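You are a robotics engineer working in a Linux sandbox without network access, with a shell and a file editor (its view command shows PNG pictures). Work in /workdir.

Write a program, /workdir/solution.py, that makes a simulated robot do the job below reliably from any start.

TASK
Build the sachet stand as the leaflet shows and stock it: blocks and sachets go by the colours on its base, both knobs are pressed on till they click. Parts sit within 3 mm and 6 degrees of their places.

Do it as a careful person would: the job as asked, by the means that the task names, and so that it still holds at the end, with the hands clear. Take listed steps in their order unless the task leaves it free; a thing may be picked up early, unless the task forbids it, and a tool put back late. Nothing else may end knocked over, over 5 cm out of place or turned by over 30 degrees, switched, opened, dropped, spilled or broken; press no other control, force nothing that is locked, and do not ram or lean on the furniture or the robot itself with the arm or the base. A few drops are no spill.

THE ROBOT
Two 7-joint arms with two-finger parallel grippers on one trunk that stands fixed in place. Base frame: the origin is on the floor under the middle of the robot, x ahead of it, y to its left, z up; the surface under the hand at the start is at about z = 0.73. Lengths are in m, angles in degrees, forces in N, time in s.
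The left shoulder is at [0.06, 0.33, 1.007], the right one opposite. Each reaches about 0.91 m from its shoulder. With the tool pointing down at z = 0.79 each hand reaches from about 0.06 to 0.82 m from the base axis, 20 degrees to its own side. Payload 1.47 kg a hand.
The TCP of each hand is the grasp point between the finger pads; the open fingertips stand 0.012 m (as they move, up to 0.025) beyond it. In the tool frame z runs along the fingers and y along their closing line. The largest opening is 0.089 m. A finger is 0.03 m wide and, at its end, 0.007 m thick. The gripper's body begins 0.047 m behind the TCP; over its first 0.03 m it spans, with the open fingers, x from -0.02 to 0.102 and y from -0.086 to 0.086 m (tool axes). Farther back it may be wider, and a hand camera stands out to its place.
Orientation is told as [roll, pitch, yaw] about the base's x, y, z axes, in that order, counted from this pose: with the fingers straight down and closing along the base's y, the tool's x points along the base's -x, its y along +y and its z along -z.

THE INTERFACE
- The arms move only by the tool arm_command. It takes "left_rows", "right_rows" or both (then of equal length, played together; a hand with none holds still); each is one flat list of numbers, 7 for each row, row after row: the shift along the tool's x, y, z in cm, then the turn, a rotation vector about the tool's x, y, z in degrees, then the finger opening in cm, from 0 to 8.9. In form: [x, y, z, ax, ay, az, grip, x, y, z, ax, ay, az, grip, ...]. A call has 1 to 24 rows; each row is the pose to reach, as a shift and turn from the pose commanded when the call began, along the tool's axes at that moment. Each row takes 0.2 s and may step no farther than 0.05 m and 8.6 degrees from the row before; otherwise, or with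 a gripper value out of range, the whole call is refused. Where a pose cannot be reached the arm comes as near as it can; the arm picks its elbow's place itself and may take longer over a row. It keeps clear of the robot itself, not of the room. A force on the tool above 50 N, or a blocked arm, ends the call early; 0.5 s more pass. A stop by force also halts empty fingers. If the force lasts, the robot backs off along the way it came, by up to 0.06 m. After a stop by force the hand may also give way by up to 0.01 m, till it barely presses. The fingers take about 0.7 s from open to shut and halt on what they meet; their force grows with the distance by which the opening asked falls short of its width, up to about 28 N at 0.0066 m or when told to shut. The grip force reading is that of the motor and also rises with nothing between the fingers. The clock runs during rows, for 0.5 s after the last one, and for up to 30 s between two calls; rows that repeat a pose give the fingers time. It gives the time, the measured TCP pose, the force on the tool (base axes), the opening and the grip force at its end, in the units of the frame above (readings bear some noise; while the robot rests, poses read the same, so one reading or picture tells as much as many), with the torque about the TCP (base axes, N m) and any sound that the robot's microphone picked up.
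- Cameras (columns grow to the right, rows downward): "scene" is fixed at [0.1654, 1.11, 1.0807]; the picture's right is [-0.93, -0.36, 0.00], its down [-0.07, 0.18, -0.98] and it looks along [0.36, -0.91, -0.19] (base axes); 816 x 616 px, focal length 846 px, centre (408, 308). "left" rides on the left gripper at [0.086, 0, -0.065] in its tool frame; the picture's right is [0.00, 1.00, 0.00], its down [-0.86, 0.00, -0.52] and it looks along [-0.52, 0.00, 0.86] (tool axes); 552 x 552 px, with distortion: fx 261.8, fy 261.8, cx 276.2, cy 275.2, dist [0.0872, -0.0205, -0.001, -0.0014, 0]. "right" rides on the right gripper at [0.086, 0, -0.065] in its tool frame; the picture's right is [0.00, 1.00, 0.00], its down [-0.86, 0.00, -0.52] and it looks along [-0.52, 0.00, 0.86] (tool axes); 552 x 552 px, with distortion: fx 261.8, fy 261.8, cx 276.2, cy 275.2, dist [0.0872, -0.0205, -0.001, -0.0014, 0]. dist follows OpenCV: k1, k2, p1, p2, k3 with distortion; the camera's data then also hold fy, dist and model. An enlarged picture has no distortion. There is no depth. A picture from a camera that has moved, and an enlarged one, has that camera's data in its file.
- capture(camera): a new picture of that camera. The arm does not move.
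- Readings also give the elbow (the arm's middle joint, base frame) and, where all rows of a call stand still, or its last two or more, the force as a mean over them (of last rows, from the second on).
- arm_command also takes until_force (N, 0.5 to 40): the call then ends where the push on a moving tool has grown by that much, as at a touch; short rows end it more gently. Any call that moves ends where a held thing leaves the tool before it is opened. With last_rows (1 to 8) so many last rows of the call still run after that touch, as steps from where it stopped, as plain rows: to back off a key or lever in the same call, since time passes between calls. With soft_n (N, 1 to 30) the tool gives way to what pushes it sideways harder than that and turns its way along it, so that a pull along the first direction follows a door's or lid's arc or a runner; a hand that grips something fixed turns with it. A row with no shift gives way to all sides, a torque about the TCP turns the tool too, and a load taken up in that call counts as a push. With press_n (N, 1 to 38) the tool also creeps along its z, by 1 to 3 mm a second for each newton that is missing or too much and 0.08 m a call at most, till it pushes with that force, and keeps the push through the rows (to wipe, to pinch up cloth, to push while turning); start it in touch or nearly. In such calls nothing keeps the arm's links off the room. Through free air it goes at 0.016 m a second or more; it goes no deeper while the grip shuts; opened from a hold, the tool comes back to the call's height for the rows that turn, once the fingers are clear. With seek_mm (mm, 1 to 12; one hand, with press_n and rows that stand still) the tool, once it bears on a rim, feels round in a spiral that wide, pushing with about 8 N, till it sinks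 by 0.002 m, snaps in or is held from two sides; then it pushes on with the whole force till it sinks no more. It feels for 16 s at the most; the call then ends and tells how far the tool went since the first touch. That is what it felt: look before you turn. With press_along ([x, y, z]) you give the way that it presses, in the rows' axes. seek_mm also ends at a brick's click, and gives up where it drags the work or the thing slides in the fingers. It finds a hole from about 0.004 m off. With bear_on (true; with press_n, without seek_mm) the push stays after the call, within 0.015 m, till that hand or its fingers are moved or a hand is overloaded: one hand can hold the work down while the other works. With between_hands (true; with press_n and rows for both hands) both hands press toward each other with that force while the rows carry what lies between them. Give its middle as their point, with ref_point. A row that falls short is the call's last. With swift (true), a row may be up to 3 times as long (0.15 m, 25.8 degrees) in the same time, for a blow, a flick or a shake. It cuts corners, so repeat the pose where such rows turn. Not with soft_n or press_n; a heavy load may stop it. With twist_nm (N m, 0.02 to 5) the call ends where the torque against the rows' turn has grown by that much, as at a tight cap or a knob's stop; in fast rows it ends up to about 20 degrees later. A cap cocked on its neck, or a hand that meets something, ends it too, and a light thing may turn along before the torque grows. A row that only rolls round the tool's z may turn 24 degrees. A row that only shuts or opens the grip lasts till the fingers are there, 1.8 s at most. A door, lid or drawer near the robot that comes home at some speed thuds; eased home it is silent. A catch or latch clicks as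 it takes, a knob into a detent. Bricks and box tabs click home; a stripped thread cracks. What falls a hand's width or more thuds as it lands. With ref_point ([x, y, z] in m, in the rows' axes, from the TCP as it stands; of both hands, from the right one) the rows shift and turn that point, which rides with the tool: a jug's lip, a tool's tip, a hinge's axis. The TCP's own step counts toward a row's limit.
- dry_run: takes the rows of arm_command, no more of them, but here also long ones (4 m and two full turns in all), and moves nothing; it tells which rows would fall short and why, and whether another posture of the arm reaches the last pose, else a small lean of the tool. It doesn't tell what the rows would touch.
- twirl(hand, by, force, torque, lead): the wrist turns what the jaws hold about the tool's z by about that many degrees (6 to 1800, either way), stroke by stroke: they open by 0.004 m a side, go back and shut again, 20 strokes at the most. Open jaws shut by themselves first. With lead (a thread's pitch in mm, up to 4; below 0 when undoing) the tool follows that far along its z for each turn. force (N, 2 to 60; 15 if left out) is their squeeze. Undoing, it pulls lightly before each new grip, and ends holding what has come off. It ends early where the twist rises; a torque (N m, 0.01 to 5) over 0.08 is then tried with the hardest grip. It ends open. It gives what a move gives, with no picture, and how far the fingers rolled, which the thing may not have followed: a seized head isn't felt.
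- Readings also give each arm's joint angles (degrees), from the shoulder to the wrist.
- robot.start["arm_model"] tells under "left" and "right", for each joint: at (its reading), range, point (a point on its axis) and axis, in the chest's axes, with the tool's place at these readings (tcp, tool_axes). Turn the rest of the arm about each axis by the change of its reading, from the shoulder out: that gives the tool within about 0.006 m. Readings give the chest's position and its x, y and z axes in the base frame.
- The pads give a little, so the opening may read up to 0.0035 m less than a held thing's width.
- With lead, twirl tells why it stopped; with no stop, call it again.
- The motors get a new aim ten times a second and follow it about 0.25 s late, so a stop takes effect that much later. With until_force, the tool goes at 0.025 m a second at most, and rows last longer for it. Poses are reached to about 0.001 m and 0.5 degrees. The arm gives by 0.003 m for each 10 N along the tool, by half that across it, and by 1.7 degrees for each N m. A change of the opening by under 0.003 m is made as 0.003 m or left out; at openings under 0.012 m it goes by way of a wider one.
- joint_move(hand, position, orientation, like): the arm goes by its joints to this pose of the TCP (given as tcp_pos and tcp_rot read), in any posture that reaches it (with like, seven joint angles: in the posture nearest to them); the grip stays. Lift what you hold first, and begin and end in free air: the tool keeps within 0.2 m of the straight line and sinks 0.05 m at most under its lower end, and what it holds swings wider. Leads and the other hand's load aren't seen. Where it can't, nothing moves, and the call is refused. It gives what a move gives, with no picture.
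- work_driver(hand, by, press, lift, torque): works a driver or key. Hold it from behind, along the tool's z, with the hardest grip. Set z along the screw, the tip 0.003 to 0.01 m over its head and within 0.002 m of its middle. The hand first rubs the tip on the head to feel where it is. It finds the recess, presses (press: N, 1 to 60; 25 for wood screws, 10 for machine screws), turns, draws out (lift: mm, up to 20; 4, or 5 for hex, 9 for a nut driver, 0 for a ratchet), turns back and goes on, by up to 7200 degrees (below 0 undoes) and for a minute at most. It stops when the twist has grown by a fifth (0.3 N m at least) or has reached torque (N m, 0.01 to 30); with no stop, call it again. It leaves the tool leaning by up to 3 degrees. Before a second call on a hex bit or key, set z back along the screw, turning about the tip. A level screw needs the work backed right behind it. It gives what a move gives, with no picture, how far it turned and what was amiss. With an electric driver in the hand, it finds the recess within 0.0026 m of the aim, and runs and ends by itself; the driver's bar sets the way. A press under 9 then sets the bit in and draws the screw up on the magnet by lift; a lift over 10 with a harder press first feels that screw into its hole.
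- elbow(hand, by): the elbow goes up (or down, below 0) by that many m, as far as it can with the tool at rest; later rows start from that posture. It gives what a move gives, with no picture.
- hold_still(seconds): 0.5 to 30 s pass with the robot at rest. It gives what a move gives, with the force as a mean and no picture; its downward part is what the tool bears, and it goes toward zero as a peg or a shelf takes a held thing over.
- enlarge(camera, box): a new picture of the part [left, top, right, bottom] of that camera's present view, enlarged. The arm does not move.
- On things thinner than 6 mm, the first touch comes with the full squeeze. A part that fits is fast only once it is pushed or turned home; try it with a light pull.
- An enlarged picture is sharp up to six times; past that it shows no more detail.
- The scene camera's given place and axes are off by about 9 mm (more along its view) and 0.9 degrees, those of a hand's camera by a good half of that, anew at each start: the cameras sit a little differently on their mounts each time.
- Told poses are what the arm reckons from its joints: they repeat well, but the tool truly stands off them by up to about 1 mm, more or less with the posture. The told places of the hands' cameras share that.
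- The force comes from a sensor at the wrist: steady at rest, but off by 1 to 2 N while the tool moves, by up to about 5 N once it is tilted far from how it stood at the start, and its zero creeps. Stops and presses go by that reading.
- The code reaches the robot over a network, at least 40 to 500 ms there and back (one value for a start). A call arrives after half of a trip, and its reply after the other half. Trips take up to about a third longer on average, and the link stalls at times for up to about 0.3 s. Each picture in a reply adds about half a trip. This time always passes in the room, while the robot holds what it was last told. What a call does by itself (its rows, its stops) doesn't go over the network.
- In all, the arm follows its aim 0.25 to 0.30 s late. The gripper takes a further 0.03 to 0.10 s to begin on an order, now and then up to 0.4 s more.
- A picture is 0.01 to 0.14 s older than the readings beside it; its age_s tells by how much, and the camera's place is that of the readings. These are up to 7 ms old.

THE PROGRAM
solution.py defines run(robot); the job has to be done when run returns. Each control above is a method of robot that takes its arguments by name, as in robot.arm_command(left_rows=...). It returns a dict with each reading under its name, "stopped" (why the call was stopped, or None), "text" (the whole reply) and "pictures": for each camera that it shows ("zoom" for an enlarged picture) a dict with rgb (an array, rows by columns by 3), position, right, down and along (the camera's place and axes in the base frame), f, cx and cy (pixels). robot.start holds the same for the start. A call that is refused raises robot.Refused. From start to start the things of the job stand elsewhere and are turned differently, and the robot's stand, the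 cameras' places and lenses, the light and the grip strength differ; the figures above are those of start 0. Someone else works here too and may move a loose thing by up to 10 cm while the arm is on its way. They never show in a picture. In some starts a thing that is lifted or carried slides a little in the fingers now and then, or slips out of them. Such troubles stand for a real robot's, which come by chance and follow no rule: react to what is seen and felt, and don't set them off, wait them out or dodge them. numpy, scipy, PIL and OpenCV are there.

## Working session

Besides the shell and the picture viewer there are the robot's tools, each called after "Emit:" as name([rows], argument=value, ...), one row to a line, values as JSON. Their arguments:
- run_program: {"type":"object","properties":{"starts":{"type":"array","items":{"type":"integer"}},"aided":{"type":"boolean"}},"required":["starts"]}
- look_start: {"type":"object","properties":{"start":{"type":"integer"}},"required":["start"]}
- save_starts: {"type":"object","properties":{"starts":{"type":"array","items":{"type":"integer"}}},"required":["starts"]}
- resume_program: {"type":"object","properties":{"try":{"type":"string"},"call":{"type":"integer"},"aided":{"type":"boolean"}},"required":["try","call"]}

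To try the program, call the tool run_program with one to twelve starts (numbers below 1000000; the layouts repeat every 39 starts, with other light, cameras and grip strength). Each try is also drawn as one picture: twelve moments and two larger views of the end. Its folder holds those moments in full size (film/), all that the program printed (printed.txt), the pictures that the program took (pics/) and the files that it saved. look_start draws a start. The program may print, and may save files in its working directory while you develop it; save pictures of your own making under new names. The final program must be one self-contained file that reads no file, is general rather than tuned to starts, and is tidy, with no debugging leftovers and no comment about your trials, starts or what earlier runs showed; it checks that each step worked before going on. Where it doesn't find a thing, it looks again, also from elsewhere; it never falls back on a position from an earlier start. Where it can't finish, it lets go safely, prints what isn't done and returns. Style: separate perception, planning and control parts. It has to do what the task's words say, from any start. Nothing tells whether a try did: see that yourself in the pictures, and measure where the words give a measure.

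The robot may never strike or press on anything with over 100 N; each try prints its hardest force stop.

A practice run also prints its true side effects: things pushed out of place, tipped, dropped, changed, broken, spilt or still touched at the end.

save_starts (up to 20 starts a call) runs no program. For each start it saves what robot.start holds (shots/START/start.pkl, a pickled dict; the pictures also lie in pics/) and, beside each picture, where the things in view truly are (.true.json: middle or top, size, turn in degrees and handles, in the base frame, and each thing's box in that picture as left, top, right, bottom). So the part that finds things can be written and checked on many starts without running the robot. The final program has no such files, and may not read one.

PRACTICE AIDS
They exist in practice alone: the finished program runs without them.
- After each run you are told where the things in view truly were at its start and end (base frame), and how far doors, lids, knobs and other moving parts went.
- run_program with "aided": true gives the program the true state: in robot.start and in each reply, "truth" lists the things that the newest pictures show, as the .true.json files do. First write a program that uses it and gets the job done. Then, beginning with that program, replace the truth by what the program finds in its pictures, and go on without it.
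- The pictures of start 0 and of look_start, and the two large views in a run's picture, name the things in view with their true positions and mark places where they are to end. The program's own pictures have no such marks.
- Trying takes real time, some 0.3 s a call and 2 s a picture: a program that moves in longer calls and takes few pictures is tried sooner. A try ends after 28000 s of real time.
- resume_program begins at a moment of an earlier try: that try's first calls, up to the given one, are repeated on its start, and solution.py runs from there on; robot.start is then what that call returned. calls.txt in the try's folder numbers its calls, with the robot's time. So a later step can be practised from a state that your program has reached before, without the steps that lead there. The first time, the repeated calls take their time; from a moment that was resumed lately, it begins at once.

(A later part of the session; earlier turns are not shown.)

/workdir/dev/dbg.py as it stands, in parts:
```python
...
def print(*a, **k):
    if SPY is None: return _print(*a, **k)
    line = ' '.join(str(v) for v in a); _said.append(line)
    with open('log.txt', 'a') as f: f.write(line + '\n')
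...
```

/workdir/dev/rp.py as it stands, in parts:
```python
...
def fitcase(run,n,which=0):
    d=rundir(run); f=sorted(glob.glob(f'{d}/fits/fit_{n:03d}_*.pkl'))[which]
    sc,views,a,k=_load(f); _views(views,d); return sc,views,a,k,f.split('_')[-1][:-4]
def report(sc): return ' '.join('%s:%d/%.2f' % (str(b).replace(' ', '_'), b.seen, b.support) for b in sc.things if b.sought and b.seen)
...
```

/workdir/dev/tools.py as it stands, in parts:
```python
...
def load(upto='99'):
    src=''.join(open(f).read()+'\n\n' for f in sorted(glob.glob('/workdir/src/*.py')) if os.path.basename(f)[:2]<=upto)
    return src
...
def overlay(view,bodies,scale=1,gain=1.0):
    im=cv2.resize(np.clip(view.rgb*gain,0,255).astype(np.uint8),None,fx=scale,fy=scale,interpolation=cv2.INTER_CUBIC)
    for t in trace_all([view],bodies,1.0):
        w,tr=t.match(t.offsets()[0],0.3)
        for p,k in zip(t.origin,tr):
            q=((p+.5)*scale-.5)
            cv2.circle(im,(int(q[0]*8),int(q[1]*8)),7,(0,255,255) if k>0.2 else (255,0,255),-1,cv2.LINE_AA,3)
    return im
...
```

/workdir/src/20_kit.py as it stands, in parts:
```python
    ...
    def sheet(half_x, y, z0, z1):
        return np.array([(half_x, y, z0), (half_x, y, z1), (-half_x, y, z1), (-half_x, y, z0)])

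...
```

```bash
cd /workdir && cat dev/dbg.py dev/rp.py dev/tools.py dev/ed.py dev/mk.sh dev/log.sh dev/res.sh dev/pics.py dev/t9.py; ls runs | tail -30; ls tmp
```

```text
import pickle, time as _time, traceback, io, os
np.set_printoptions(suppress=True, linewidth=200, precision=2)
import builtins
_print, _said = builtins.print, []
def print(*a, **k):
    if SPY is None: return _print(*a, **k)
    line = ' '.join(str(v) for v in a); _said.append(line)
    with open('log.txt', 'a') as f: f.write(line + '\n')
_KIT = {k.name: k for k in (BASE, PLATE_RACK, SACHET_RACK, BLOCK, SACHET, BOARD, RAIL, BAR, KNOB, SIGN)}
class _Spy:
    def __init__(s, robot): s.r, s.n, s.start, s.Refused, s.t, s.wait = robot, 0, robot.start, robot.Refused, 0, 0
    def __getattr__(s, name):
        def call(**kw):
            t = _time.time()
            try: r = getattr(s.r, name)(**kw)
            except s.Refused as e: print('REFUSED', name, e); raise
            s.n += 1; s.wait += _time.time() - t; s.t = r.get('time', s.t)
            for k, p in r.get('pictures', {}).items(): p['file'] = '%03d_%s' % (s.n, k)
            odd = {k: v for k, v in r.items() if not k.startswith(('left_', 'right_', 'chest', 'text', 'pictures', 'time', 'stopped', 'truth')) and 'allow' not in k}
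            if name in ('arm_command', 'joint_move') and (odd or r.get('stopped') or 'until_force' in kw):
                side = kw.get('hand') or ('left' if 'left_rows' in kw else 'right')
                print('   #%d %.0fs %s' % (s.n, s.t, side[0]), 1000 * np.array(r[side + '_tcp_pos']), 'F', r[side + '_wrist_force'], 'w', r[side + '_grip_width'], (r.get('stopped') or '').replace('stopped in row', 'STOP').replace('the force on the tool changed', '')[:(8 if 'was asked' in (r.get('stopped') or '') else 90)], str(odd)[:200] if odd else '')
            return r
        return call
class _P(pickle.Pickler):
    def persistent_id(s, o):
        if isinstance(o, Kind): return ('kind', o.name)
        if isinstance(o, Shape):
            for k in _KIT.values():
                if k.shape is o: return ('shape', k.name)
            if hasattr(o, 'args'): return ('grip', o.args)
        if isinstance(o, _Spy): return ('robot', 0)
        if isinstance(o, type) and o.__module__ == View.__module__: return ('class', o.__name__)
class _U(pickle.Unpickler):
    robot = None
    def persistent_load(s, i):
        return {'kind': lambda n: _KIT[n], 'shape': lambda n: _KIT[n].shape, 'grip': lambda a: gripper_shape(*a), 'robot': lambda n: s.robot, 'class': lambda n: globals()[n]}[i[0]](i[1])
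_gs = gripper_shape
def gripper_shape(*a, **k):
    s = _gs(*a, **k)
    if not k: s.args = a
    return s
_vi = View.__init__
def _view_init(s, picture, *a, **k):
    _vi(s, picture, *a, **k); s.file = picture.get('file')
View.__init__ = _view_init
View.__getstate__ = lambda s: {k: v for k, v in s.__dict__.items() if k not in ('rgb', 'tone', 'layers')}
Hand.__getstate__ = lambda s: {k: v for k, v in s.__dict__.items() if k != 'readings'}
def _dump(name, o):
    with open(name, 'wb') as f: _P(f).dump(o)
def _load(name, robot=None):
    u = _U(open(name, 'rb')); u.robot = robot; return u.load()
def _views(views, folder):
    calls = [int(l.split()[0]) for l in open(folder + '/calls.txt') if l.split()[-1] in ('enlarge', 'capture')]
    files = dict(zip(calls[::-1], sorted((f for f in os.listdir(folder + '/pics') if f.endswith('png')), key=lambda f: -int(f.split('_')[0]))))
    for v in views:
        v.rgb = np.ascontiguousarray(cv2.imread(f'{folder}/pics/' + files[int(v.file.split('_')[0])])[..., ::-1]); v.tone = cv2.GaussianBlur(np.log(v.rgb.astype(np.float32) + 14), (0, 0), 0.8)
SPY = None
def _p(T): return '(%.1f %.1f %.1f | %.1f %.1f %.1f)' % tuple(untwist(T))
def _trace_scene(name):
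    f = getattr(Scene, name)
    def g(s, views, *a, **k):
        if SPY is None: return f(s, views, *a, **k)
        tag = 'fit_%03d_%s' % (SPY.n, name); os.makedirs('fits', exist_ok=True)
        _dump(f'fits/{tag}.pkl', (s, views, a, k)); t = _time.time()
        r = f(s, views, *a, **k)
        print('  ', tag, '%.1fs' % (_time.time() - t), ' '.join('%s:%d/%.2f' % (str(b).replace(' ', '_'), b.seen, b.support) for b in s.things if b.sought and b.seen), r if name != 'identify' else (a, r and _p(r.T))[1])
        if name in ('locate', 'inspect'): th = a[name == 'inspect']; print('      at', _p(th.world), 'in parent', _p(th.T) if th.parent else '')
        if name == 'calibrate': print('      mounts', [_p(m.T) for m in dict.fromkeys(v.mount for v in views)], 'base', _p(s.base.T), 'play', np.abs([untwist(v.drift.T) for v in views]).max(0))
        return r
    setattr(Scene, name, g)
for _n in ('identify', 'calibrate', 'locate', 'measure', 'inspect'): _trace_scene(_n)
_measure = Builder.measure
def _m(s, hand, step, *a, **k):
    seat = _measure(s, hand, step, *a, **k)
    print('      miss', _p(inv(seat) @ hand.load.world), 'hold', _p(hand.hold.T), 'drift', _p(hand.drift.T), _p(hand.partner.drift.T), 'base', _p(s.scene.base.T)); return seat
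Builder.measure = _m
_lower = Builder.lower
def _l(s, hand, seat, *a):
    h = _lower(s, hand, seat, *a); print('      low', _p(inv(seat) @ hand.load.world)); return h
Builder.lower = _l
_plan = Builder.plan
def _pl(s, step):
    _dump('state_%03d.pkl' % SPY.n, s); t = _time.time()
    thing, p = _plan(s, step); G = p.grasp.T
    print('== #%d %.0fs' % (SPY.n, SPY.t), step, p.hand.side, 'tilt %d bite %.0f at %d open %.0f/%.0f drop %d cost %.1f (%.1fs)' % (round(180 - lean(G)), p.grasp.bite, G[0, 3], p.opening, p.release, p.drop, p.cost, _time.time() - t)); return thing, p
Builder.plan = _pl
_run = run
def run(robot):
    global SPY
    SPY = _Spy(robot); t = _time.time()
    try:
        if RESUME:
            b = _load(RESUME, SPY); SPY.n = int(RESUME[-7:-4]); readings = dict(robot.start)
            for h in b.hands: h.readings = readings
            if 'left_tcp_pos' not in readings: b.hands[0].note(robot.hold_still(seconds=0.5)); SPY.n += 1
            b.build()
        else: _run(SPY)
    except Exception: [print(l) for l in traceback.format_exc().splitlines()]
    print('END calls', SPY.n, 'sim', SPY.t, 'real %.0f waiting %.0f' % (_time.time() - t, SPY.wait))
    _print('; '.join(l[:110] for l in _said if not l.startswith((' ', '==', 'fitted', 'Traceback')))[-900:], '| fitted', sum(l.startswith('fitted') for l in _said))
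RESUME = None
"""replay tools: from rp import *; sc,views,a,k=fitcase('011_start0',84)"""
from tools import *
exec(compile(open('/workdir/dev/dbg.py').read(),'dbg','exec'),globals())
P=_p; load_=_load
def rundir(r):
    r=str(r); return (glob.glob(f'/workdir/runs/{r}') or glob.glob(f'/workdir/runs/{int(r):03d}_*'))[0]
def fitcase(run,n,which=0):
    d=rundir(run); f=sorted(glob.glob(f'{d}/fits/fit_{n:03d}_*.pkl'))[which]
    sc,views,a,k=_load(f); _views(views,d); return sc,views,a,k,f.split('_')[-1][:-4]
def report(sc): return ' '.join('%s:%d/%.2f' % (str(b).replace(' ', '_'), b.seen, b.support) for b in sc.things if b.sought and b.seen)
if __name__=='__main__':
    ims=[]
    for n in sys.argv[2:]:
        sc,views,a,k,name=fitcase(sys.argv[1],int(n)); r=getattr(sc,name)(views,*a,**k); print(name,r,report(sc))
        ims+=[overlay(v,sc.bodies,gain=1.3) for v in views]
    sheet(ims,min(3,len(ims)) if len(ims)!=4 else 2)
import glob,pickle,sys,os,json,time
def load(upto='99'):
    src=''.join(open(f).read()+'\n\n' for f in sorted(glob.glob('/workdir/src/*.py')) if os.path.basename(f)[:2]<=upto)
    return src
exec(compile(load(os.environ.get('UPTO','99')),'src','exec'),globals())
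np.set_printoptions(suppress=True,linewidth=200,precision=2)
def overlay(view,bodies,scale=1,gain=1.0):
    im=cv2.resize(np.clip(view.rgb*gain,0,255).astype(np.uint8),None,fx=scale,fy=scale,interpolation=cv2.INTER_CUBIC)
    for t in trace_all([view],bodies,1.0):
        w,tr=t.match(t.offsets()[0],0.3)
        for p,k in zip(t.origin,tr):
            q=((p+.5)*scale-.5)
            cv2.circle(im,(int(q[0]*8),int(q[1]*8)),7,(0,255,255) if k>0.2 else (255,0,255),-1,cv2.LINE_AA,3)
    return im
def sheet(ims,cols,path='tmp/m.png',scale=1):
    ims=[cv2.resize(i,None,fx=scale,fy=scale,interpolation=cv2.INTER_AREA) if scale!=1 else i for i in ims]
    h=max(i.shape[0] for i in ims);w=max(i.shape[1] for i in ims);r=(len(ims)+cols-1)//cols
    M=np.zeros((h*r,w*cols,3),np.uint8)
    for k,i in enumerate(ims): M[k//cols*h:k//cols*h+i.shape[0],k%cols*w:k%cols*w+i.shape[1]]=i
    cv2.imwrite(path,M[...,::-1])
def fit_dims(make,dims,free,views,T,others=(),widths=(0.8,0.5,0.3,0.2,0.2),spread=(5,5,0.01,0.01,0.01,5)):
    """fit named dimensions of a shape together with its pose; cameras fixed"""
    dims=dict(dims); body=Body(make(**dims),T,spread)
    for width in widths:
        for it in range(2):
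            body.shape=make(**dims); rows=[];rhs=[]
            for t in trace_all(views,[body,*others],3*width,body):
                o,bb,bc=t.offsets(); ways,trust=t.match(o,width)
                eye=apply(inv(body.T),t.view.T[:3,3])
                P0=body.shape.outline(eye)[0]
                from scipy.spatial import cKDTree
                idx=cKDTree(P0).query(t.points)[1]; cols=[]
                for k in free:
                    P1=make(**{**dims,k:dims[k]+1e-4}).outline(eye)[0]
                    if len(P1)!=len(P0): P1=2*P0-make(**{**dims,k:dims[k]-1e-4}).outline(eye)[0]
                    cols.append((((P1-P0)[idx]/1e-4)*bb[:,:3]).sum(1))
                w=np.sqrt(trust)/t.width(width)/2
                rows.append(np.c_[bb,np.array(cols).T.reshape(t.count,-1)]*w[:,None]); rhs.append(ways*w)
            A=np.vstack(rows);b=np.concatenate(rhs); st=np.r_[1/np.array(spread,float)**2,np.full(len(free),.3)]
            C=np.linalg.inv(A.T@A+np.diag(st)); g=A.T@b; g[:6]-=st[:6]*untwist(inv(body.prior)@body.T); x=C@g
            body.T=body.T@twist(x[:6])
            for k,d in zip(free,x[6:]): dims[k]+=d
    body.shape=make(**dims)
    print('pose',body.T[:3,3],heading(body.T).round(2),'lean',lean(body.T).round(2),' '.join(f'{k}={dims[k]:.2f}±{s:.2f}' for k,s in zip(free,np.sqrt(np.diag(C))[6:])))
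    return dims,body
MOUNT0={'left':Frame(twist([1.89,-0.31,7.52,0.36,-0.22,-0.09])),'right':Frame(twist([-3.42,1.37,-2,-0.31,0.01,0.19]))}
def getlog(run):
    log=pickle.load(open(glob.glob(f'/workdir/runs/{run:03d}_*/log.pkl')[0],'rb')); return log
def rect(view,O,U,V,ur,vr,S,gamma=.75,tick=10):
    """rectify: image right = U, image up = V"""
    u,v=np.meshgrid(np.arange(ur[0]*S,ur[1]*S)/S,np.arange(vr[1]*S,vr[0]*S,-1)/S)
    X=np.array(O,float)+u[...,None]*np.array(U,float)+v[...,None]*np.array(V,float)
    im=cv2.remap(view.rgb,view.project(X).astype(np.float32),None,cv2.INTER_CUBIC); im=(255*(im/255.)**gamma).astype(np.uint8)
    g=im.copy()
    for k in range(int(np.ceil(ur[0]/tick))*tick,int(ur[1]),tick):
        x=int((k-ur[0])*S); g[:,x]=(0,255,255); cv2.putText(im,str(k),(x+2,12),0,.38,(255,0,0));cv2.putText(g,str(k),(x+2,12),0,.38,(255,0,0))
    for k in range(int(np.ceil(vr[0]/tick))*tick+tick,int(vr[1]),tick):
        y=int((vr[1]-k)*S); g[y]=(0,255,255); cv2.putText(im,str(k),(0,y-2),0,.38,(255,0,0));cv2.putText(g,str(k),(0,y-2),0,.38,(255,0,0))
    return cv2.addWeighted(im,.7,g,.3,0)
def sub(f,a,b,n=1):
    f='/workdir/'+f; s=open(f).read(); assert s.count(a)>=1,(f,a)
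    if n==1: assert s.count(a)==1,(f,a,s.count(a))
    open(f,'w').write(s.replace(a,b))
def between(f,a,b,new):
    """replace from a (inclusive) up to b (exclusive; None: to the end)"""
    f='/workdir/'+f; s=open(f).read(); assert s.count(a)==1,(f,a,s.count(a)); i=s.index(a); j=len(s) if b is None else s.index(b,i+1)
    open(f,'w').write(s[:i]+new+s[j:])
#!/bin/bash
# mk.sh [extra files]: assemble solution.py
cd /workdir
python3 - "$@" <<'P'
import glob,sys
fs=sorted(glob.glob('src/*.py'))+sys.argv[1:]
open('solution.py','w').write('\n\n\n'.join(open(f).read().strip('\n') for f in fs)+'\n')
P
#!/bin/bash
# compact view of a run's prints: log.sh RUN[_startS] [from] [to]
f=$(ls -d /workdir/runs/$1*/ | head -1)log.txt
sed -e 's/stopped in row \([0-9]*\) ([a-z]* hand): the force on the tool chang.*/STOP \1/' -e 's/ err \[[^]]*\]//' -e 's/ T \[[^]]*\]//' -e 's/ in parent $//' -e 's/^   *//' $f | awk -v a=${2:-0} -v b=${3:-99999} '{ if (match($0,/(#|fit_)[0-9]+/)) {s=substr($0,RSTART,RLENGTH); gsub(/[^0-9]/,"",s); n=s+0} if (n>=a && n<=b) print }' | cut -c1-220
#!/bin/bash
# res.sh RUN CALL : build solution.py for resuming
cd /workdir; d=$(ls -d runs/$(printf %03d $1)_*${3:-}); echo "RESUME='/workdir/$d/state_$(printf %03d $2).pkl'" > tmp/res.py; dev/mk.sh dev/dbg.py tmp/res.py; basename $d
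"""pics.py RUN n... : sheet of the pictures taken at those calls (negative: from the end)"""
import cv2,numpy as np,sys,glob,os
d=(glob.glob(f'/workdir/runs/{sys.argv[1]}') or glob.glob(f'/workdir/runs/{int(sys.argv[1]):03d}_*'))[0]
calls=[int(l.split()[0]) for l in open(d+'/calls.txt') if l.split()[-1] in('enlarge','capture')]
fs=sorted((f for f in os.listdir(d+'/pics') if f.endswith('png')),key=lambda f:int(f.split('_')[0]))
m=dict(zip(calls[::-1],fs[::-1]))
ims=[cv2.resize(cv2.imread(d+'/pics/'+(fs[int(a)] if int(a)<0 else m[int(a)])),(552,552)) for a in sys.argv[2:]]
c=min(3,len(ims)); ims+=[0*ims[0]]*(-len(ims)%c)
cv2.imwrite('/workdir/tmp/m.png',np.vstack([np.hstack(ims[k:k+c]) for k in range(0,len(ims),c)]))
from tools import *
class H:
    def __init__(s,d,side): s.side=side; s.arm=Arm(d['arm_model'][side],shift(0,0,1007))
def layout(s):
    th=json.load(open(f'shots/{s}/pics/000_scene.true.json'))['things']
    P=lambda t:pose((1000*t['centre'][0],1000*t['centre'][1],730),t['yaw'])
    g=lambda n:[P(t) for t in th if n in t['name']]
    sx,sy=g('sign')[0][:2,3]
    base=Thing(BASE,g('base')[0]); pr=Thing(PLATE_RACK,shift(sx,sy+57,730)); sr=Thing(SACHET_RACK,shift(sx,sy-469,730))
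    things=[base,pr,sr,Thing(BAR,g('bar')[0])]+[Thing(k,T,pr) for k,T in PLATE_SLOTS]+[Thing(SACHET,T,sr,c) for T,c in zip(SACHET_SLOTS,['red','blue','green']*2)]
    things+=[Thing(BLOCK,T,None,c) for T,c in zip(g('block'),['green','red','blue'])]
    K={0:[(698,126),(716,37)],1:[(820,32),(750,-126)],2:[(792,-8),(850,-238)],5:[(872,-22),(892,-204)],8:[(684,84),(662,2)],10:[(800,140),(834,-62)],13:[(808,100),(826,186)]}
    things+=[Thing(KNOB,shift(x,y,730)) for x,y in K[s]] if s in K else [Thing(KNOB,base.T@shift(x,y)) for x,y in ((-70,130),(60,170))]
    return base,things
if __name__=='__main__':
  for s in map(int,sys.argv[1:]):
    d=pickle.load(open(f'shots/{s}/start.pkl','rb')); hands=[H(d,'left'),H(d,'right')]
    base,things=layout(s); cols=['green','red','blue']
    jobs=[(BLOCK,c,pose((x,0,11),90)) for c,x in zip(cols,POCKETS)]+[(SACHET,c,pose((x+o,0,15),90)) for c,x in zip(cols,POCKETS) for o in(-13.5,13.5)]
    jobs+=[(BOARD,None,pose((x,0,6),90)) for x in(-105,105)]+[(RAIL,None,shift(0,y,16)) for y in(42,-42)]+[(BAR,None,shift(0,0,141))]+[(KNOB,None,shift(x,0,153)) for x in(-105,105)]+[(SIGN,None,shift(0,0,146))]
    out=[];t0=time.time()
    for kind,c,seat in jobs:
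        th=[t for t in things if t.kind is kind and t.colour==c and t.parent is not base][0]
        room=Room([t for t in things if t is not th]); W=th.world
        src=[(W,0)]+([(W@shift(z=26)@pose(roll=r)@shift(z=-26),2) for r in(-3,3)] if kind is SACHET else [])
        lift={SACHET:36}.get(kind,20)
        p=plan_transfer(hands,room,kind,src,lift,[base.T@seat@pose(yaw=y) for y in kind.turns])
        if p is None: out.append(kind.name+':NONE')
        else:
            a=p.hand.arm; G=p.grasp.T; A=raised(p.source,lift)@G
            r=route(a,room,[(gripper_shape(p.grasp.width),np.eye(4)),(kind.shape,inv(G))],A,a.easy_posture(A,5),a.pulled_in(raised(p.seat,kind.entry+HOVER)@G,8))
            out.append('%s:%s%d/%.0f@%d%s[%.1f]%s'%(kind.name[-5:],p.hand.side[0],round(180-lean(G)),p.grasp.bite,G[0,3],'d%d'%p.drop if p.drop else '',p.cost,'' if r else 'NOROUTE'))
        th.attach(base,base.T@seat)
    print(s,round(time.time()-t0),' '.join(out))
003_start0
004_start0
005_start0
006_start0
007_start0
008_start0
009_start0
010_start1
010_start10
010_start13
010_start2
010_start5
010_start8
011_start0
012_start0
013_start0
014_start0
015_start0
016_start0
017_start0
018_start0
018_start3
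018_start4
018_start6
019_start2
019_start3
019_start4
019_start5
019_start6
a.py
m.png
m2.png
res.py
x1.py
```

```bash
cd /workdir && ls runs/018_start0 runs/018_start0/film; dev/log.sh 019_start3 115 140; echo; dev/log.sh 019_start2 170 200; echo;  dev/log.sh 019_start6 160 200
```

```text
runs/018_start0:
calls.txt
film
film.png
fits
log.txt
pics
printed.txt
solution.py
state_033.pkl
state_056.pkl
state_090.pkl
state_118.pkl
state_141.pkl
state_164.pkl
state_187.pkl
state_211.pkl
state_233.pkl
state_255.pkl
state_280.pkl
state_320.pkl
state_343.pkl
state_368.pkl
state_392.pkl
state_422.pkl
state_458.pkl

runs/018_start0/film:
00_0s.png
01_22s.png
02_55s.png
03_107s.png
04_136s.png
05_174s.png
06_232s.png
07_293s.png
08_375s.png
09_471s.png
10_581s.png
11_683s.png
fit_118_measure 1.5s base:709/0.93 blue_sachet:855/0.89 red_block:891/0.99 green_block:458/0.99 blue_block:1105/0.95 True
miss (-0.8 1.0 36.5 | 0.2 0.4 0.0) hold (1.1 -1.1 1.3 | -1.5 0.4 -0.2) drift (0.1 0.5 -0.0 | 0.0 -0.1 0.0) (-0.9 0.2 -1.8 | -0.0 -0.1 -0.0) base (496.1 -44.5 730.0 | -0.0 -0.0 93.0)
#119 218s r [ 500.3 -125.2  824.5] F [0.3, 0.2, 1.2] w 0.0063 STOP 22  
low (-1.2 0.4 0.8 | -0.0 -0.1 0.0)
fit_124_inspect 0.7s base:583/0.89 blue_sachet:484/0.93 red_block:725/0.99 green_block:441/0.99 blue_block:821/0.91 True
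at (501.2 -123.6 745.4 | -0.2 -0.3 -176.8) in parent (-79.3 -1.0 15.4 | 0.3 0.1 90.1)
fitted: blue sachet
== #124 221s blue sachet right tilt 0 bite 23 at 0 open 24/13 drop 0 cost 0.8 (0.1s)
fit_126_locate 0.2s rack_of_sachets:299/0.56 red_sachet:27/0.52 green_sachet:170/0.12 blue_sachet:177/0.98 red_sachet:157/0.89 True
at (443.0 -335.4 734.5 | 0.8 -0.9 -89.8) in parent (50.5 0.1 4.0 | 0.8 0.8 90.0)
fit_128_locate 0.3s rack_of_sachets:285/0.82 red_sachet:24/0.96 green_sachet:148/0.37 blue_sachet:177/0.33 red_sachet:103/0.47 False
at (443.0 -335.4 734.5 | 0.8 -0.9 -89.8) in parent (50.5 0.1 4.0 | 0.8 0.8 90.0)
the blue sachet is not where it was
REFUSED joint_move it found no way there; nothing moved
Traceback (most recent call last):
File "solution.py", line 1756, in build
self.fit_part(step)
~~~~~~~~~~~~~^^^^^^
File "solution.py", line 1695, in fit_part
self.pick(thing, plan)
~~~~~~~~~^^^^^^^^^^^^^
File "solution.py", line 1618, in pick
raise Lost(thing, "is not where it was")
<run_path>.Lost: the blue sachet is not where it was

During handling of the above exception, another exception occurred:

Traceback (most recent call last):
File "solution.py", line 1880, in run
else: _run(SPY)
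~~~~^^^^^
File "solution.py", line 1780, in run
builder.build()
~~~~~~~~~~~~~^^
File "solution.py", line 1760, in build
self.find_again(lost.thing)
~~~~~~~~~~~~~~~^^^^^^^^^^^^
File "solution.py", line 1743, in find_again
self.travel(hand, overhead(hand.arm, x, y))
~~~~~~~~~~~^^^^^^^^^^^^^^^^^^^^^^^^^^^^^^^^
File "solution.py", line 1545, in travel
raise Trouble(f"the {hand.side} arm has no free way")
<run_path>.Trouble: the left arm has no free way
END calls 131 sim 237.6 real 221 waiting 112

fit_173_measure 1.1s base:508/0.82 red_sachet:688/0.86 red_block:893/0.98 green_block:641/0.99 blue_block:426/0.96 True
miss (0.9 -0.5 56.6 | -0.6 -0.1 -0.2) hold (0.6 -0.6 -0.0 | -0.6 0.2 -0.1) drift (-0.5 0.5 0.7 | 0.1 0.0 0.1) (-0.2 0.5 -0.4 | -0.1 0.0 -0.1) base (687.1 -97.9 730.0 | -0.0 0.0 84.7)
#174 295s r [ 683.7 -112.   861.1] F [-0.2, 0.2, 0.1] w 0.0065  
fit_178_measure 1.2s base:704/0.78 red_sachet:844/0.92 red_block:1013/0.96 green_block:843/0.98 blue_block:458/0.97 True
miss (0.8 0.2 36.3 | 0.0 0.2 -0.2) hold (0.4 -0.6 0.3 | -0.5 0.0 -0.1) drift (-0.5 0.5 0.5 | 0.1 -0.0 0.0) (-0.3 0.7 -0.5 | -0.1 0.0 -0.1) base (687.0 -97.9 730.0 | -0.0 0.0 84.7)
#179 302s r [ 683.9 -111.2  825.2] F [-0.1, 0.0, 1.0] w 0.0065 STOP 22  
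low (0.9 1.0 0.4 | 0.0 0.2 0.2)
fit_184_inspect 0.7s base:599/0.78 red_sachet:445/0.94 red_block:810/0.95 green_block:645/1.00 blue_block:325/0.98 True
at (686.8 -111.5 745.1 | 3.1 0.1 -5.1) in parent (-13.3 -1.3 15.1 | 2.6 -2.2 -89.7)
fitted: red sachet
== #184 304s red sachet right tilt 5 bite 28 at 3 open 24/18 drop 0 cost 1.0 (0.0s)
fit_187_locate 0.1s rack_of_sachets:243/0.91 green_sachet:5/0.60 red_sachet:118/0.44 False
at (559.3 -385.0 735.0 | 0.2 -0.2 -89.9) in parent (85.5 0.0 4.0 | 0.0 0.0 90.0)
the red sachet is not where it was
REFUSED joint_move it found no way there; nothing moved
Traceback (most recent call last):
File "solution.py", line 1756, in build
self.fit_part(step)
~~~~~~~~~~~~~^^^^^^
File "solution.py", line 1695, in fit_part
self.pick(thing, plan)
~~~~~~~~~^^^^^^^^^^^^^
File "solution.py", line 1618, in pick
raise Lost(thing, "is not where it was")
<run_path>.Lost: the red sachet is not where it was

During handling of the above exception, another exception occurred:

Traceback (most recent call last):
File "solution.py", line 1880, in run
else: _run(SPY)
~~~~^^^^^
File "solution.py", line 1780, in run
builder.build()
~~~~~~~~~~~~~^^
File "solution.py", line 1760, in build
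self.find_again(lost.thing)
~~~~~~~~~~~~~~~^^^^^^^^^^^^
File "solution.py", line 1743, in find_again
self.travel(hand, overhead(hand.arm, x, y))
~~~~~~~~~~~^^^^^^^^^^^^^^^^^^^^^^^^^^^^^^^^
File "solution.py", line 1545, in travel
raise Trouble(f"the {hand.side} arm has no free way")
<run_path>.Trouble: the left arm has no free way
END calls 190 sim 321.7 real 275 waiting 158

fit_162_measure 1.1s base:810/0.87 blue_sachet:580/0.94 red_block:878/0.96 green_block:492/0.98 blue_block:691/0.93 True
miss (-0.2 0.5 36.4 | 0.1 0.0 0.1) hold (0.6 -2.0 -0.0 | -3.6 0.2 0.1) drift (0.0 -0.0 0.0 | 0.2 -0.0 -0.0) (-1.1 0.2 -1.3 | -0.1 0.0 0.1) base (552.3 40.0 730.0 | -0.0 0.0 100.9)
#163 365s r [567.1 -40.4 828.1] F [0.2, 0.1, 0.8] w 0.0064 STOP 22  
low (-0.9 0.4 0.2 | 0.1 0.1 0.0)
fit_168_inspect 0.7s base:670/0.86 blue_sachet:354/0.94 red_block:710/0.95 green_block:472/0.99 blue_block:551/0.93 True
at (568.5 -38.3 745.3 | 0.4 1.3 -168.9) in parent (-79.9 -0.9 15.3 | -0.9 -0.4 90.1)
fitted: blue sachet
== #168 368s red sachet right tilt 0 bite 28 at 0 open 24/18 drop 0 cost 0.7 (0.0s)
fit_170_locate 0.1s rack_of_sachets:351/0.80 green_sachet:18/0.61 red_sachet:178/0.43 green_sachet:163/0.24 False
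at (560.5 -235.2 734.7 | 0.0 -0.1 -89.9) in parent (-17.1 0.0 4.0 | 0.0 0.0 90.0)
the red sachet is not where it was
fit_185_identify 1.1s red_sachet:68/0.82 (560.1 -7.5 730.0 | 0.0 -0.0 9.4)
== #185 417s red sachet right tilt 0 bite 28 at 0 open 24/18 drop 0 cost 0.6 (0.3s)
fit_188_locate 0.1s rack_of_sachets:253/0.88 green_sachet:19/0.63 red_sachet:178/0.48 True
at (460.3 -235.3 734.8 | -0.4 0.3 -90.4) in parent (85.5 0.0 4.0 | -0.4 -0.4 89.7)
fit_190_locate 0.1s rack_of_sachets:257/0.86 green_sachet:34/0.41 red_sachet:176/0.45 True
at (460.5 -235.3 735.0 | -0.5 0.4 -90.6) in parent (85.2 -0.0 4.0 | -0.5 -0.5 89.4)
#191 434s r [ 461.1 -235.2  813.1] F [-0.1, 0.5, 0.4] w 0.0244  
#193 438s r [ 461.  -235.7  849.3] F [0.3, 0.5, 0.2] w 0.0064  
fit_198_measure 1.0s base:574/0.81 red_sachet:700/0.90 red_block:879/0.96 green_block:591/0.96 blue_block:349/0.88 True
miss (0.0 -0.6 56.7 | -0.4 -0.0 -0.0) hold (0.2 -0.4 -0.3 | 0.2 0.0 0.0) drift (-0.4 0.0 0.3 | 0.1 0.0 0.0) (-1.0 0.2 -1.2 | -0.1 0.0 0.0) base (552.7 40.1 730.0 | -0.0 0.0 101.0)
#199 450s r [555.2  26.  859.3] F [0.1, 0.5, 0.3] w 0.0064  
```

View /workdir/start0/pics/000_scene.png

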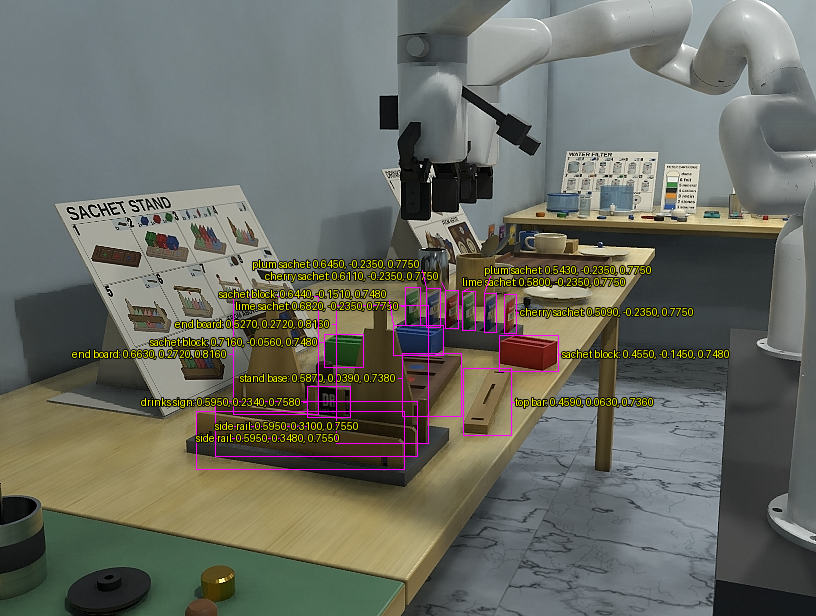

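```bash
cd /workdir && cat > tmp/a.py <<'E'
from rp import *
ims=[]
for r,n in (('019_start2',187),('019_start3',126),('019_start3',128),('019_start6',170),('019_start6',188),('019_start6',190)):
    sc,views,a,k,name=fitcase(r,n); res=getattr(sc,name)(views,*a,**k); print(name,res,report(sc))
    ims+=[overlay(v,sc.bodies,gain=1.3) for v in views]
sheet(ims,3)
E
./py tmp/a.py
```

```text
locate False rack_of_sachets:243/0.91 green_sachet:5/0.60 red_sachet:118/0.44
locate True rack_of_sachets:299/0.56 red_sachet:27/0.52 green_sachet:170/0.12 blue_sachet:177/0.98 red_sachet:157/0.89
locate False rack_of_sachets:285/0.82 red_sachet:24/0.96 green_sachet:148/0.37 blue_sachet:177/0.33 red_sachet:103/0.47
locate False rack_of_sachets:351/0.80 green_sachet:18/0.61 red_sachet:178/0.43 green_sachet:163/0.24
locate True rack_of_sachets:253/0.88 green_sachet:19/0.63 red_sachet:178/0.48
locate True rack_of_sachets:257/0.86 green_sachet:34/0.41 red_sachet:176/0.45
```

View /workdir/tmp/m.png

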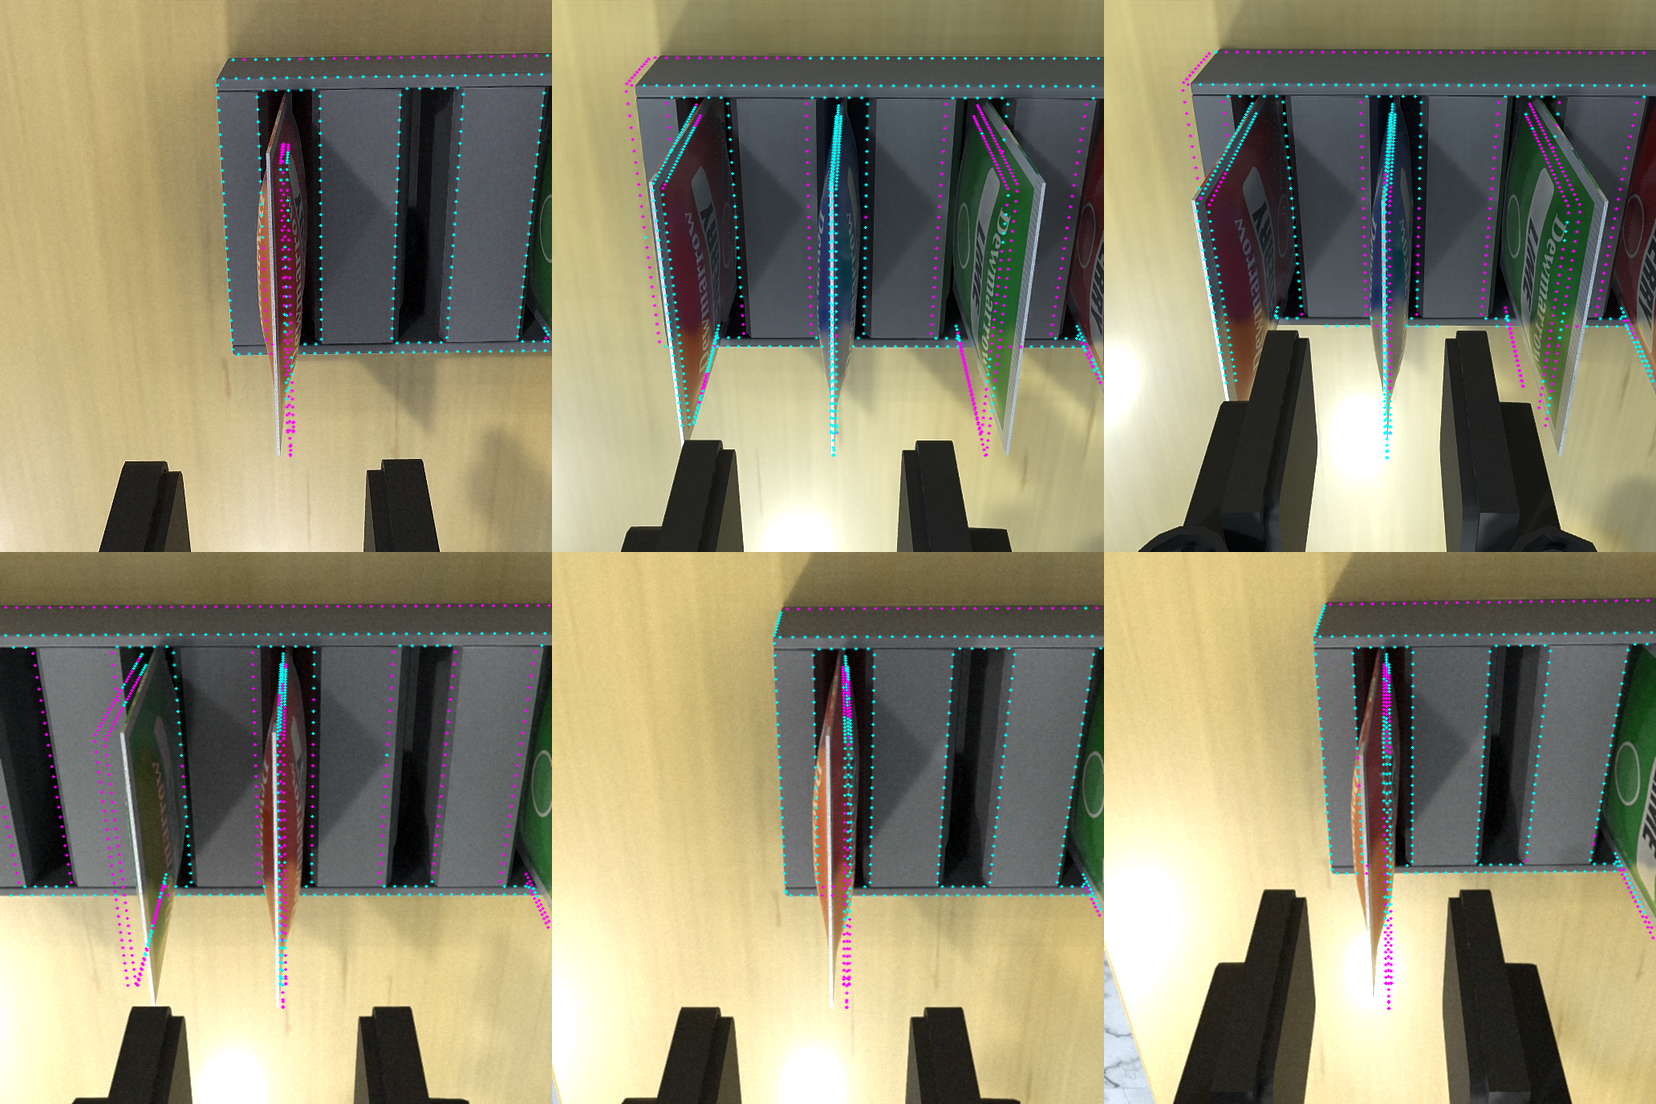

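```bash
cd /workdir && ls shots | tr '\n' ' '; cat > tmp/a.py <<'E'
import json,glob,numpy as np
np.set_printoptions(suppress=True,linewidth=200,precision=1)
for s in range(39):
    try:
        T={}
        for c in ('scene','left','right'):
            for t in json.load(open(f'shots/{s}/pics/000_{c}.true.json'))['things']:
                T[(t['name'],tuple(t['centre']))]=t
    except Exception as e: continue
    sa=sorted([t for t in T.values() if t['name'].endswith('sachet')],key=lambda t:t['centre'][0])
    x=np.array([t['centre'][0]*1000 for t in sa])
    sz={t['name']:tuple(np.round(np.array(t['size'])*1000).astype(int)) for t in T.values()}
    print(s,np.diff(x),[t['name'][0] for t in sa], sa and np.array(sa[0]['size'])*1000, {k[-6:]:tuple(int(a) for a in v) for k,v in sz.items() if not k.endswith('sachet')} if s<4 else '')
E
./py tmp/a.py
```

```text
0 1 10 11 12 13 14 15 16 17 18 19 2 20 21 22 23 24 25 26 27 28 29 3 30 31 32 33 34 35 36 37 38 4 5 6 7 8 9 0 [34. 37. 31. 34. 37.] ['c', 'p', 'l', 'c', 'p', 'l'] [65.  9. 82.] {'d base': (250, 112, 16), ' board': (110, 6, 162), 'e rail': (250, 6, 40), 'op bar': (250, 30, 12), 's sign': (90, 4, 47), ' block': (74, 52, 36)}
1 [34. 37. 31. 34. 37.] ['c', 'p', 'l', 'c', 'p', 'l'] [65.  9. 82.] {'d base': (250, 112, 16), ' board': (110, 6, 162), 'e rail': (250, 6, 40), 'op bar': (250, 30, 12), 's sign': (90, 4, 47), ' block': (74, 52, 36)}
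2 [34. 37. 31. 34. 37.] ['c', 'p', 'l', 'c', 'p', 'l'] [65.  9. 82.] {'d base': (250, 112, 16), ' board': (110, 6, 162), 'e rail': (250, 6, 40), 'op bar': (250, 30, 12), 's sign': (90, 4, 47), ' block': (74, 52, 36)}
3 [34. 37. 31. 34. 37.] ['c', 'p', 'l', 'c', 'p', 'l'] [65.  9. 82.] {'d base': (250, 112, 16), ' board': (110, 6, 162), 'e rail': (250, 6, 40), 'op bar': (250, 30, 12), 's sign': (90, 4, 47), ' block': (74, 52, 36)}
4 [34. 37. 31. 34. 37.] ['c', 'p', 'l', 'c', 'p', 'l'] [65.  9. 82.] 
5 [34. 37. 31. 34. 37.] ['c', 'p', 'l', 'c', 'p', 'l'] [65.  9. 82.] 
6 [34. 36. 32. 34. 36.] ['c', 'p', 'l', 'c', 'p', 'l'] [65.  9. 82.] 
7 [34. 37. 31. 34. 37.] ['c', 'p', 'l', 'c', 'p', 'l'] [65.  9. 82.] 
8 [34. 37. 31. 34. 37.] ['c', 'p', 'l', 'c', 'p', 'l'] [65.  9. 82.] 
9 [34. 37. 31. 34. 37.] ['c', 'p', 'l', 'c', 'p', 'l'] [65.  9. 82.] 
10 [34. 37. 31. 34. 37.] ['c', 'p', 'l', 'c', 'p', 'l'] [65.  9. 82.] 
11 [34. 36. 32. 34. 36.] ['c', 'p', 'l', 'c', 'p', 'l'] [65.  9. 82.] 
12 [34. 37. 31. 34. 37.] ['c', 'p', 'l', 'c', 'p', 'l'] [65.  9. 82.] 
13 [34. 37. 31. 34. 37.] ['c', 'p', 'l', 'c', 'p', 'l'] [65.  9. 82.] 
14 [34. 37. 31. 34. 37.] ['c', 'p', 'l', 'c', 'p', 'l'] [65.  9. 82.] 
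15 [34. 37. 31. 34. 37.] ['c', 'p', 'l', 'c', 'p', 'l'] [65.  9. 82.] 
16 [34. 37. 31. 34. 37.] ['c', 'p', 'l', 'c', 'p', 'l'] [65.  9. 82.] 
17 [34. 37. 31. 34. 37.] ['c', 'p', 'l', 'c', 'p', 'l'] [65.  9. 82.] 
18 [34. 37. 31. 34. 37.] ['c', 'p', 'l', 'c', 'p', 'l'] [65.  9. 82.] 
19 [34. 37. 31. 34. 37.] ['c', 'p', 'l', 'c', 'p', 'l'] [65.  9. 82.] 
20 [34. 37. 31. 34. 37.] ['c', 'p', 'l', 'c', 'p', 'l'] [65.  9. 82.] 
21 [34. 37. 31. 34. 37.] ['c', 'p', 'l', 'c', 'p', 'l'] [65.  9. 82.] 
22 [34. 37. 31. 34. 37.] ['c', 'p', 'l', 'c', 'p', 'l'] [65.  9. 82.] 
23 [34. 36. 32. 34. 36.] ['c', 'p', 'l', 'c', 'p', 'l'] [65.  9. 82.] 
24 [34. 36. 32. 34. 36.] ['c', 'p', 'l', 'c', 'p', 'l'] [65.  9. 82.] 
25 [34. 37. 31. 34. 37.] ['c', 'p', 'l', 'c', 'p', 'l'] [65.  9. 82.] 
26 [34. 37. 31. 34. 37.] ['c', 'p', 'l', 'c', 'p', 'l'] [65.  9. 82.] 
27 [34. 37. 31. 34. 37.] ['c', 'p', 'l', 'c', 'p', 'l'] [65.  9. 82.] 
28 [34. 37. 31. 34. 37.] ['c', 'p', 'l', 'c', 'p', 'l'] [65.  9. 82.] 
29 [34. 36. 32. 34. 36.] ['c', 'p', 'l', 'c', 'p', 'l'] [65.  9. 82.] 
30 [34. 37. 31. 34. 37.] ['c', 'p', 'l', 'c', 'p', 'l'] [65.  9. 82.] 
31 [34. 37. 31. 34. 37.] ['c', 'p', 'l', 'c', 'p', 'l'] [65.  9. 82.] 
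32 [34. 37. 31. 34. 37.] ['c', 'p', 'l', 'c', 'p', 'l'] [65.  9. 82.] 
33 [34. 37. 31. 34. 37.] ['c', 'p', 'l', 'c', 'p', 'l'] [65.  9. 82.] 
34 [34. 37. 31. 34. 37.] ['c', 'p', 'l', 'c', 'p', 'l'] [65.  9. 82.] 
35 [34. 36. 32. 34. 36.] ['c', 'p', 'l', 'c', 'p', 'l'] [65.  9. 82.] 
36 [34. 37. 31. 34. 37.] ['c', 'p', 'l', 'c', 'p', 'l'] [65.  9. 82.] 
37 [34. 37. 31. 34. 37.] ['c', 'p', 'l', 'c', 'p', 'l'] [65.  9. 82.] 
38 [34. 37. 31. 34. 37.] ['c', 'p', 'l', 'c', 'p', 'l'] [65.  9. 82.] 
```

```bash
cd /workdir && dev/log.sh 019_start4 440 500 | head -40; ls runs/019_start4 | grep state | tail -2; grep -h -i "not where\|left the tool\|slipped" runs/01[0-9]*/log.txt runs/01[0-9]*/printed.txt | cut -c1-150 | sort | uniq -c
```

```text
state_387.pkl
state_420.pkl
      3     raise Lost(thing, "is not where it was")
      1     raise Trouble(f"the {thing} is not where it was")
      1    #124 240s r [ 854.  -200.5  856. ] F [0.7, 1.0, 2.4] w 0.0 STOP 4 (right hand): the held thing left the tool; the commanded pose is now the measure
      1 <run_path>.Lost: the blue sachet is not where it was
      2 <run_path>.Lost: the red sachet is not where it was
      1 <run_path>.Trouble: the green block is not where it was
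      1 <run_path>.Trouble: the right arm did not get there (stopped in row 4 (right hand): the held thing left the tool; the commanded pose is now the measur
      1 the blue block is not where it was
      1 the blue block is not where it was; the red sachet is not where it was; the red sachet is not where it was; <run_path>.Lost: the red sachet is not whe
      1 the blue sachet is not where it was
      1 the blue sachet is not where it was; REFUSED joint_move it found no way there; nothing moved; <run_path>.Lost: the blue sachet is not where it was; ; 
      3 the red sachet is not where it was
      1 the red sachet is not where it was; REFUSED joint_move it found no way there; nothing moved; <run_path>.Lost: the red sachet is not where it was; ; Du
```

```bash
cd /workdir && for r in 016_start0 018_start0 018_start3 018_start4 018_start6 019_start2 019_start3 019_start4 019_start5 019_start6; do echo $r; f=runs/$r/log.txt; [ -f $f ] || f=runs/$r/printed.txt; grep -h "^==\|not where\|left the tool\|hold (" $f | awk '/^==/{printf "%s:%s_%s ", $2,$4,$5; next} /not where/{printf "MOVED "; next} /left the tool/{printf "DROP "; next} {match($0,/hold \([^)]*\)/); s=substr($0,RSTART+6,RLENGTH-7); split(s,a," "); if (a[1]*a[1]+a[3]*a[3]>9 || a[6]*a[6]>6) printf "SLID(%s) ", s}' ; echo; done
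```

```text
016_start0
#33:blue_block #60:red_block #106:green_block MOVED MOVED 
018_start0
#33:blue_block #56:red_block #90:green_block SLID(-2.4 -0.3 4.2 | 0.5 0.9 0.1) SLID(-2.3 -0.4 4.2 | 0.5 0.9 0.2) SLID(-2.3 -0.4 4.2 | 0.6 0.9 0.2) #118:blue_sachet #141:blue_sachet #164:red_sachet #187:red_sachet #211:green_sachet #233:green_sachet #255:end_board #280:end_board SLID(0.9 0.0 20.3 | -0.4 -0.7 -0.7) SLID(0.9 0.0 20.4 | -0.4 -0.6 -0.8) SLID(0.9 -0.0 20.5 | -0.5 -0.6 -0.7) SLID(0.8 0.0 20.1 | -0.4 -1.0 -0.8) SLID(0.8 0.1 20.3 | -0.2 -1.1 -1.0) #320:side_rail #343:side_rail SLID(2.4 0.1 1.4 | 0.4 -3.7 -0.2) SLID(2.4 0.0 1.7 | 0.3 -3.7 -0.1) #368:top_bar #392:knob_left #422:knob_left #458:sign_left SLID(-6.2 -0.5 -0.2 | 0.0 0.2 0.4) SLID(-5.8 -0.3 -0.2 | 0.2 0.2 0.4) 
018_start3
#31:blue_block 
018_start4
#33:blue_block #56:red_block #84:green_block #112:blue_sachet #136:blue_sachet #159:red_sachet #183:red_sachet #207:green_sachet #231:green_sachet #254:end_board 
018_start6
#32:blue_block #61:red_block #90:green_block 
019_start2
#33:blue_block #56:red_block #80:green_block #115:blue_sachet #138:blue_sachet #161:red_sachet #184:red_sachet MOVED MOVED MOVED 
019_start3
#31:blue_block #54:red_block #78:green_block #101:blue_sachet #124:blue_sachet MOVED MOVED MOVED 
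019_start4
#33:blue_block #56:red_block #78:green_block #101:blue_sachet #123:blue_sachet #146:red_sachet #168:red_sachet #190:green_sachet #213:green_sachet #235:end_board #259:end_board #281:side_rail #305:side_rail #329:top_bar #357:knob_right #387:knob_left #420:sign_left 
019_start5
#34:blue_block #57:red_block SLID(-0.8 -0.1 3.6 | 0.4 0.4 0.3) SLID(-0.8 -0.1 3.6 | 0.3 0.4 0.2) #80:green_block DROP DROP 
019_start6
#32:blue_block MOVED #51:blue_block #75:red_block SLID(0.6 -0.6 4.1 | 0.3 -0.9 0.3) SLID(0.5 -0.5 4.3 | 0.1 -1.1 0.2) #98:green_block #122:blue_sachet #145:blue_sachet #168:red_sachet MOVED #185:red_sachet #209:red_sachet MOVED MOVED MOVED 
```

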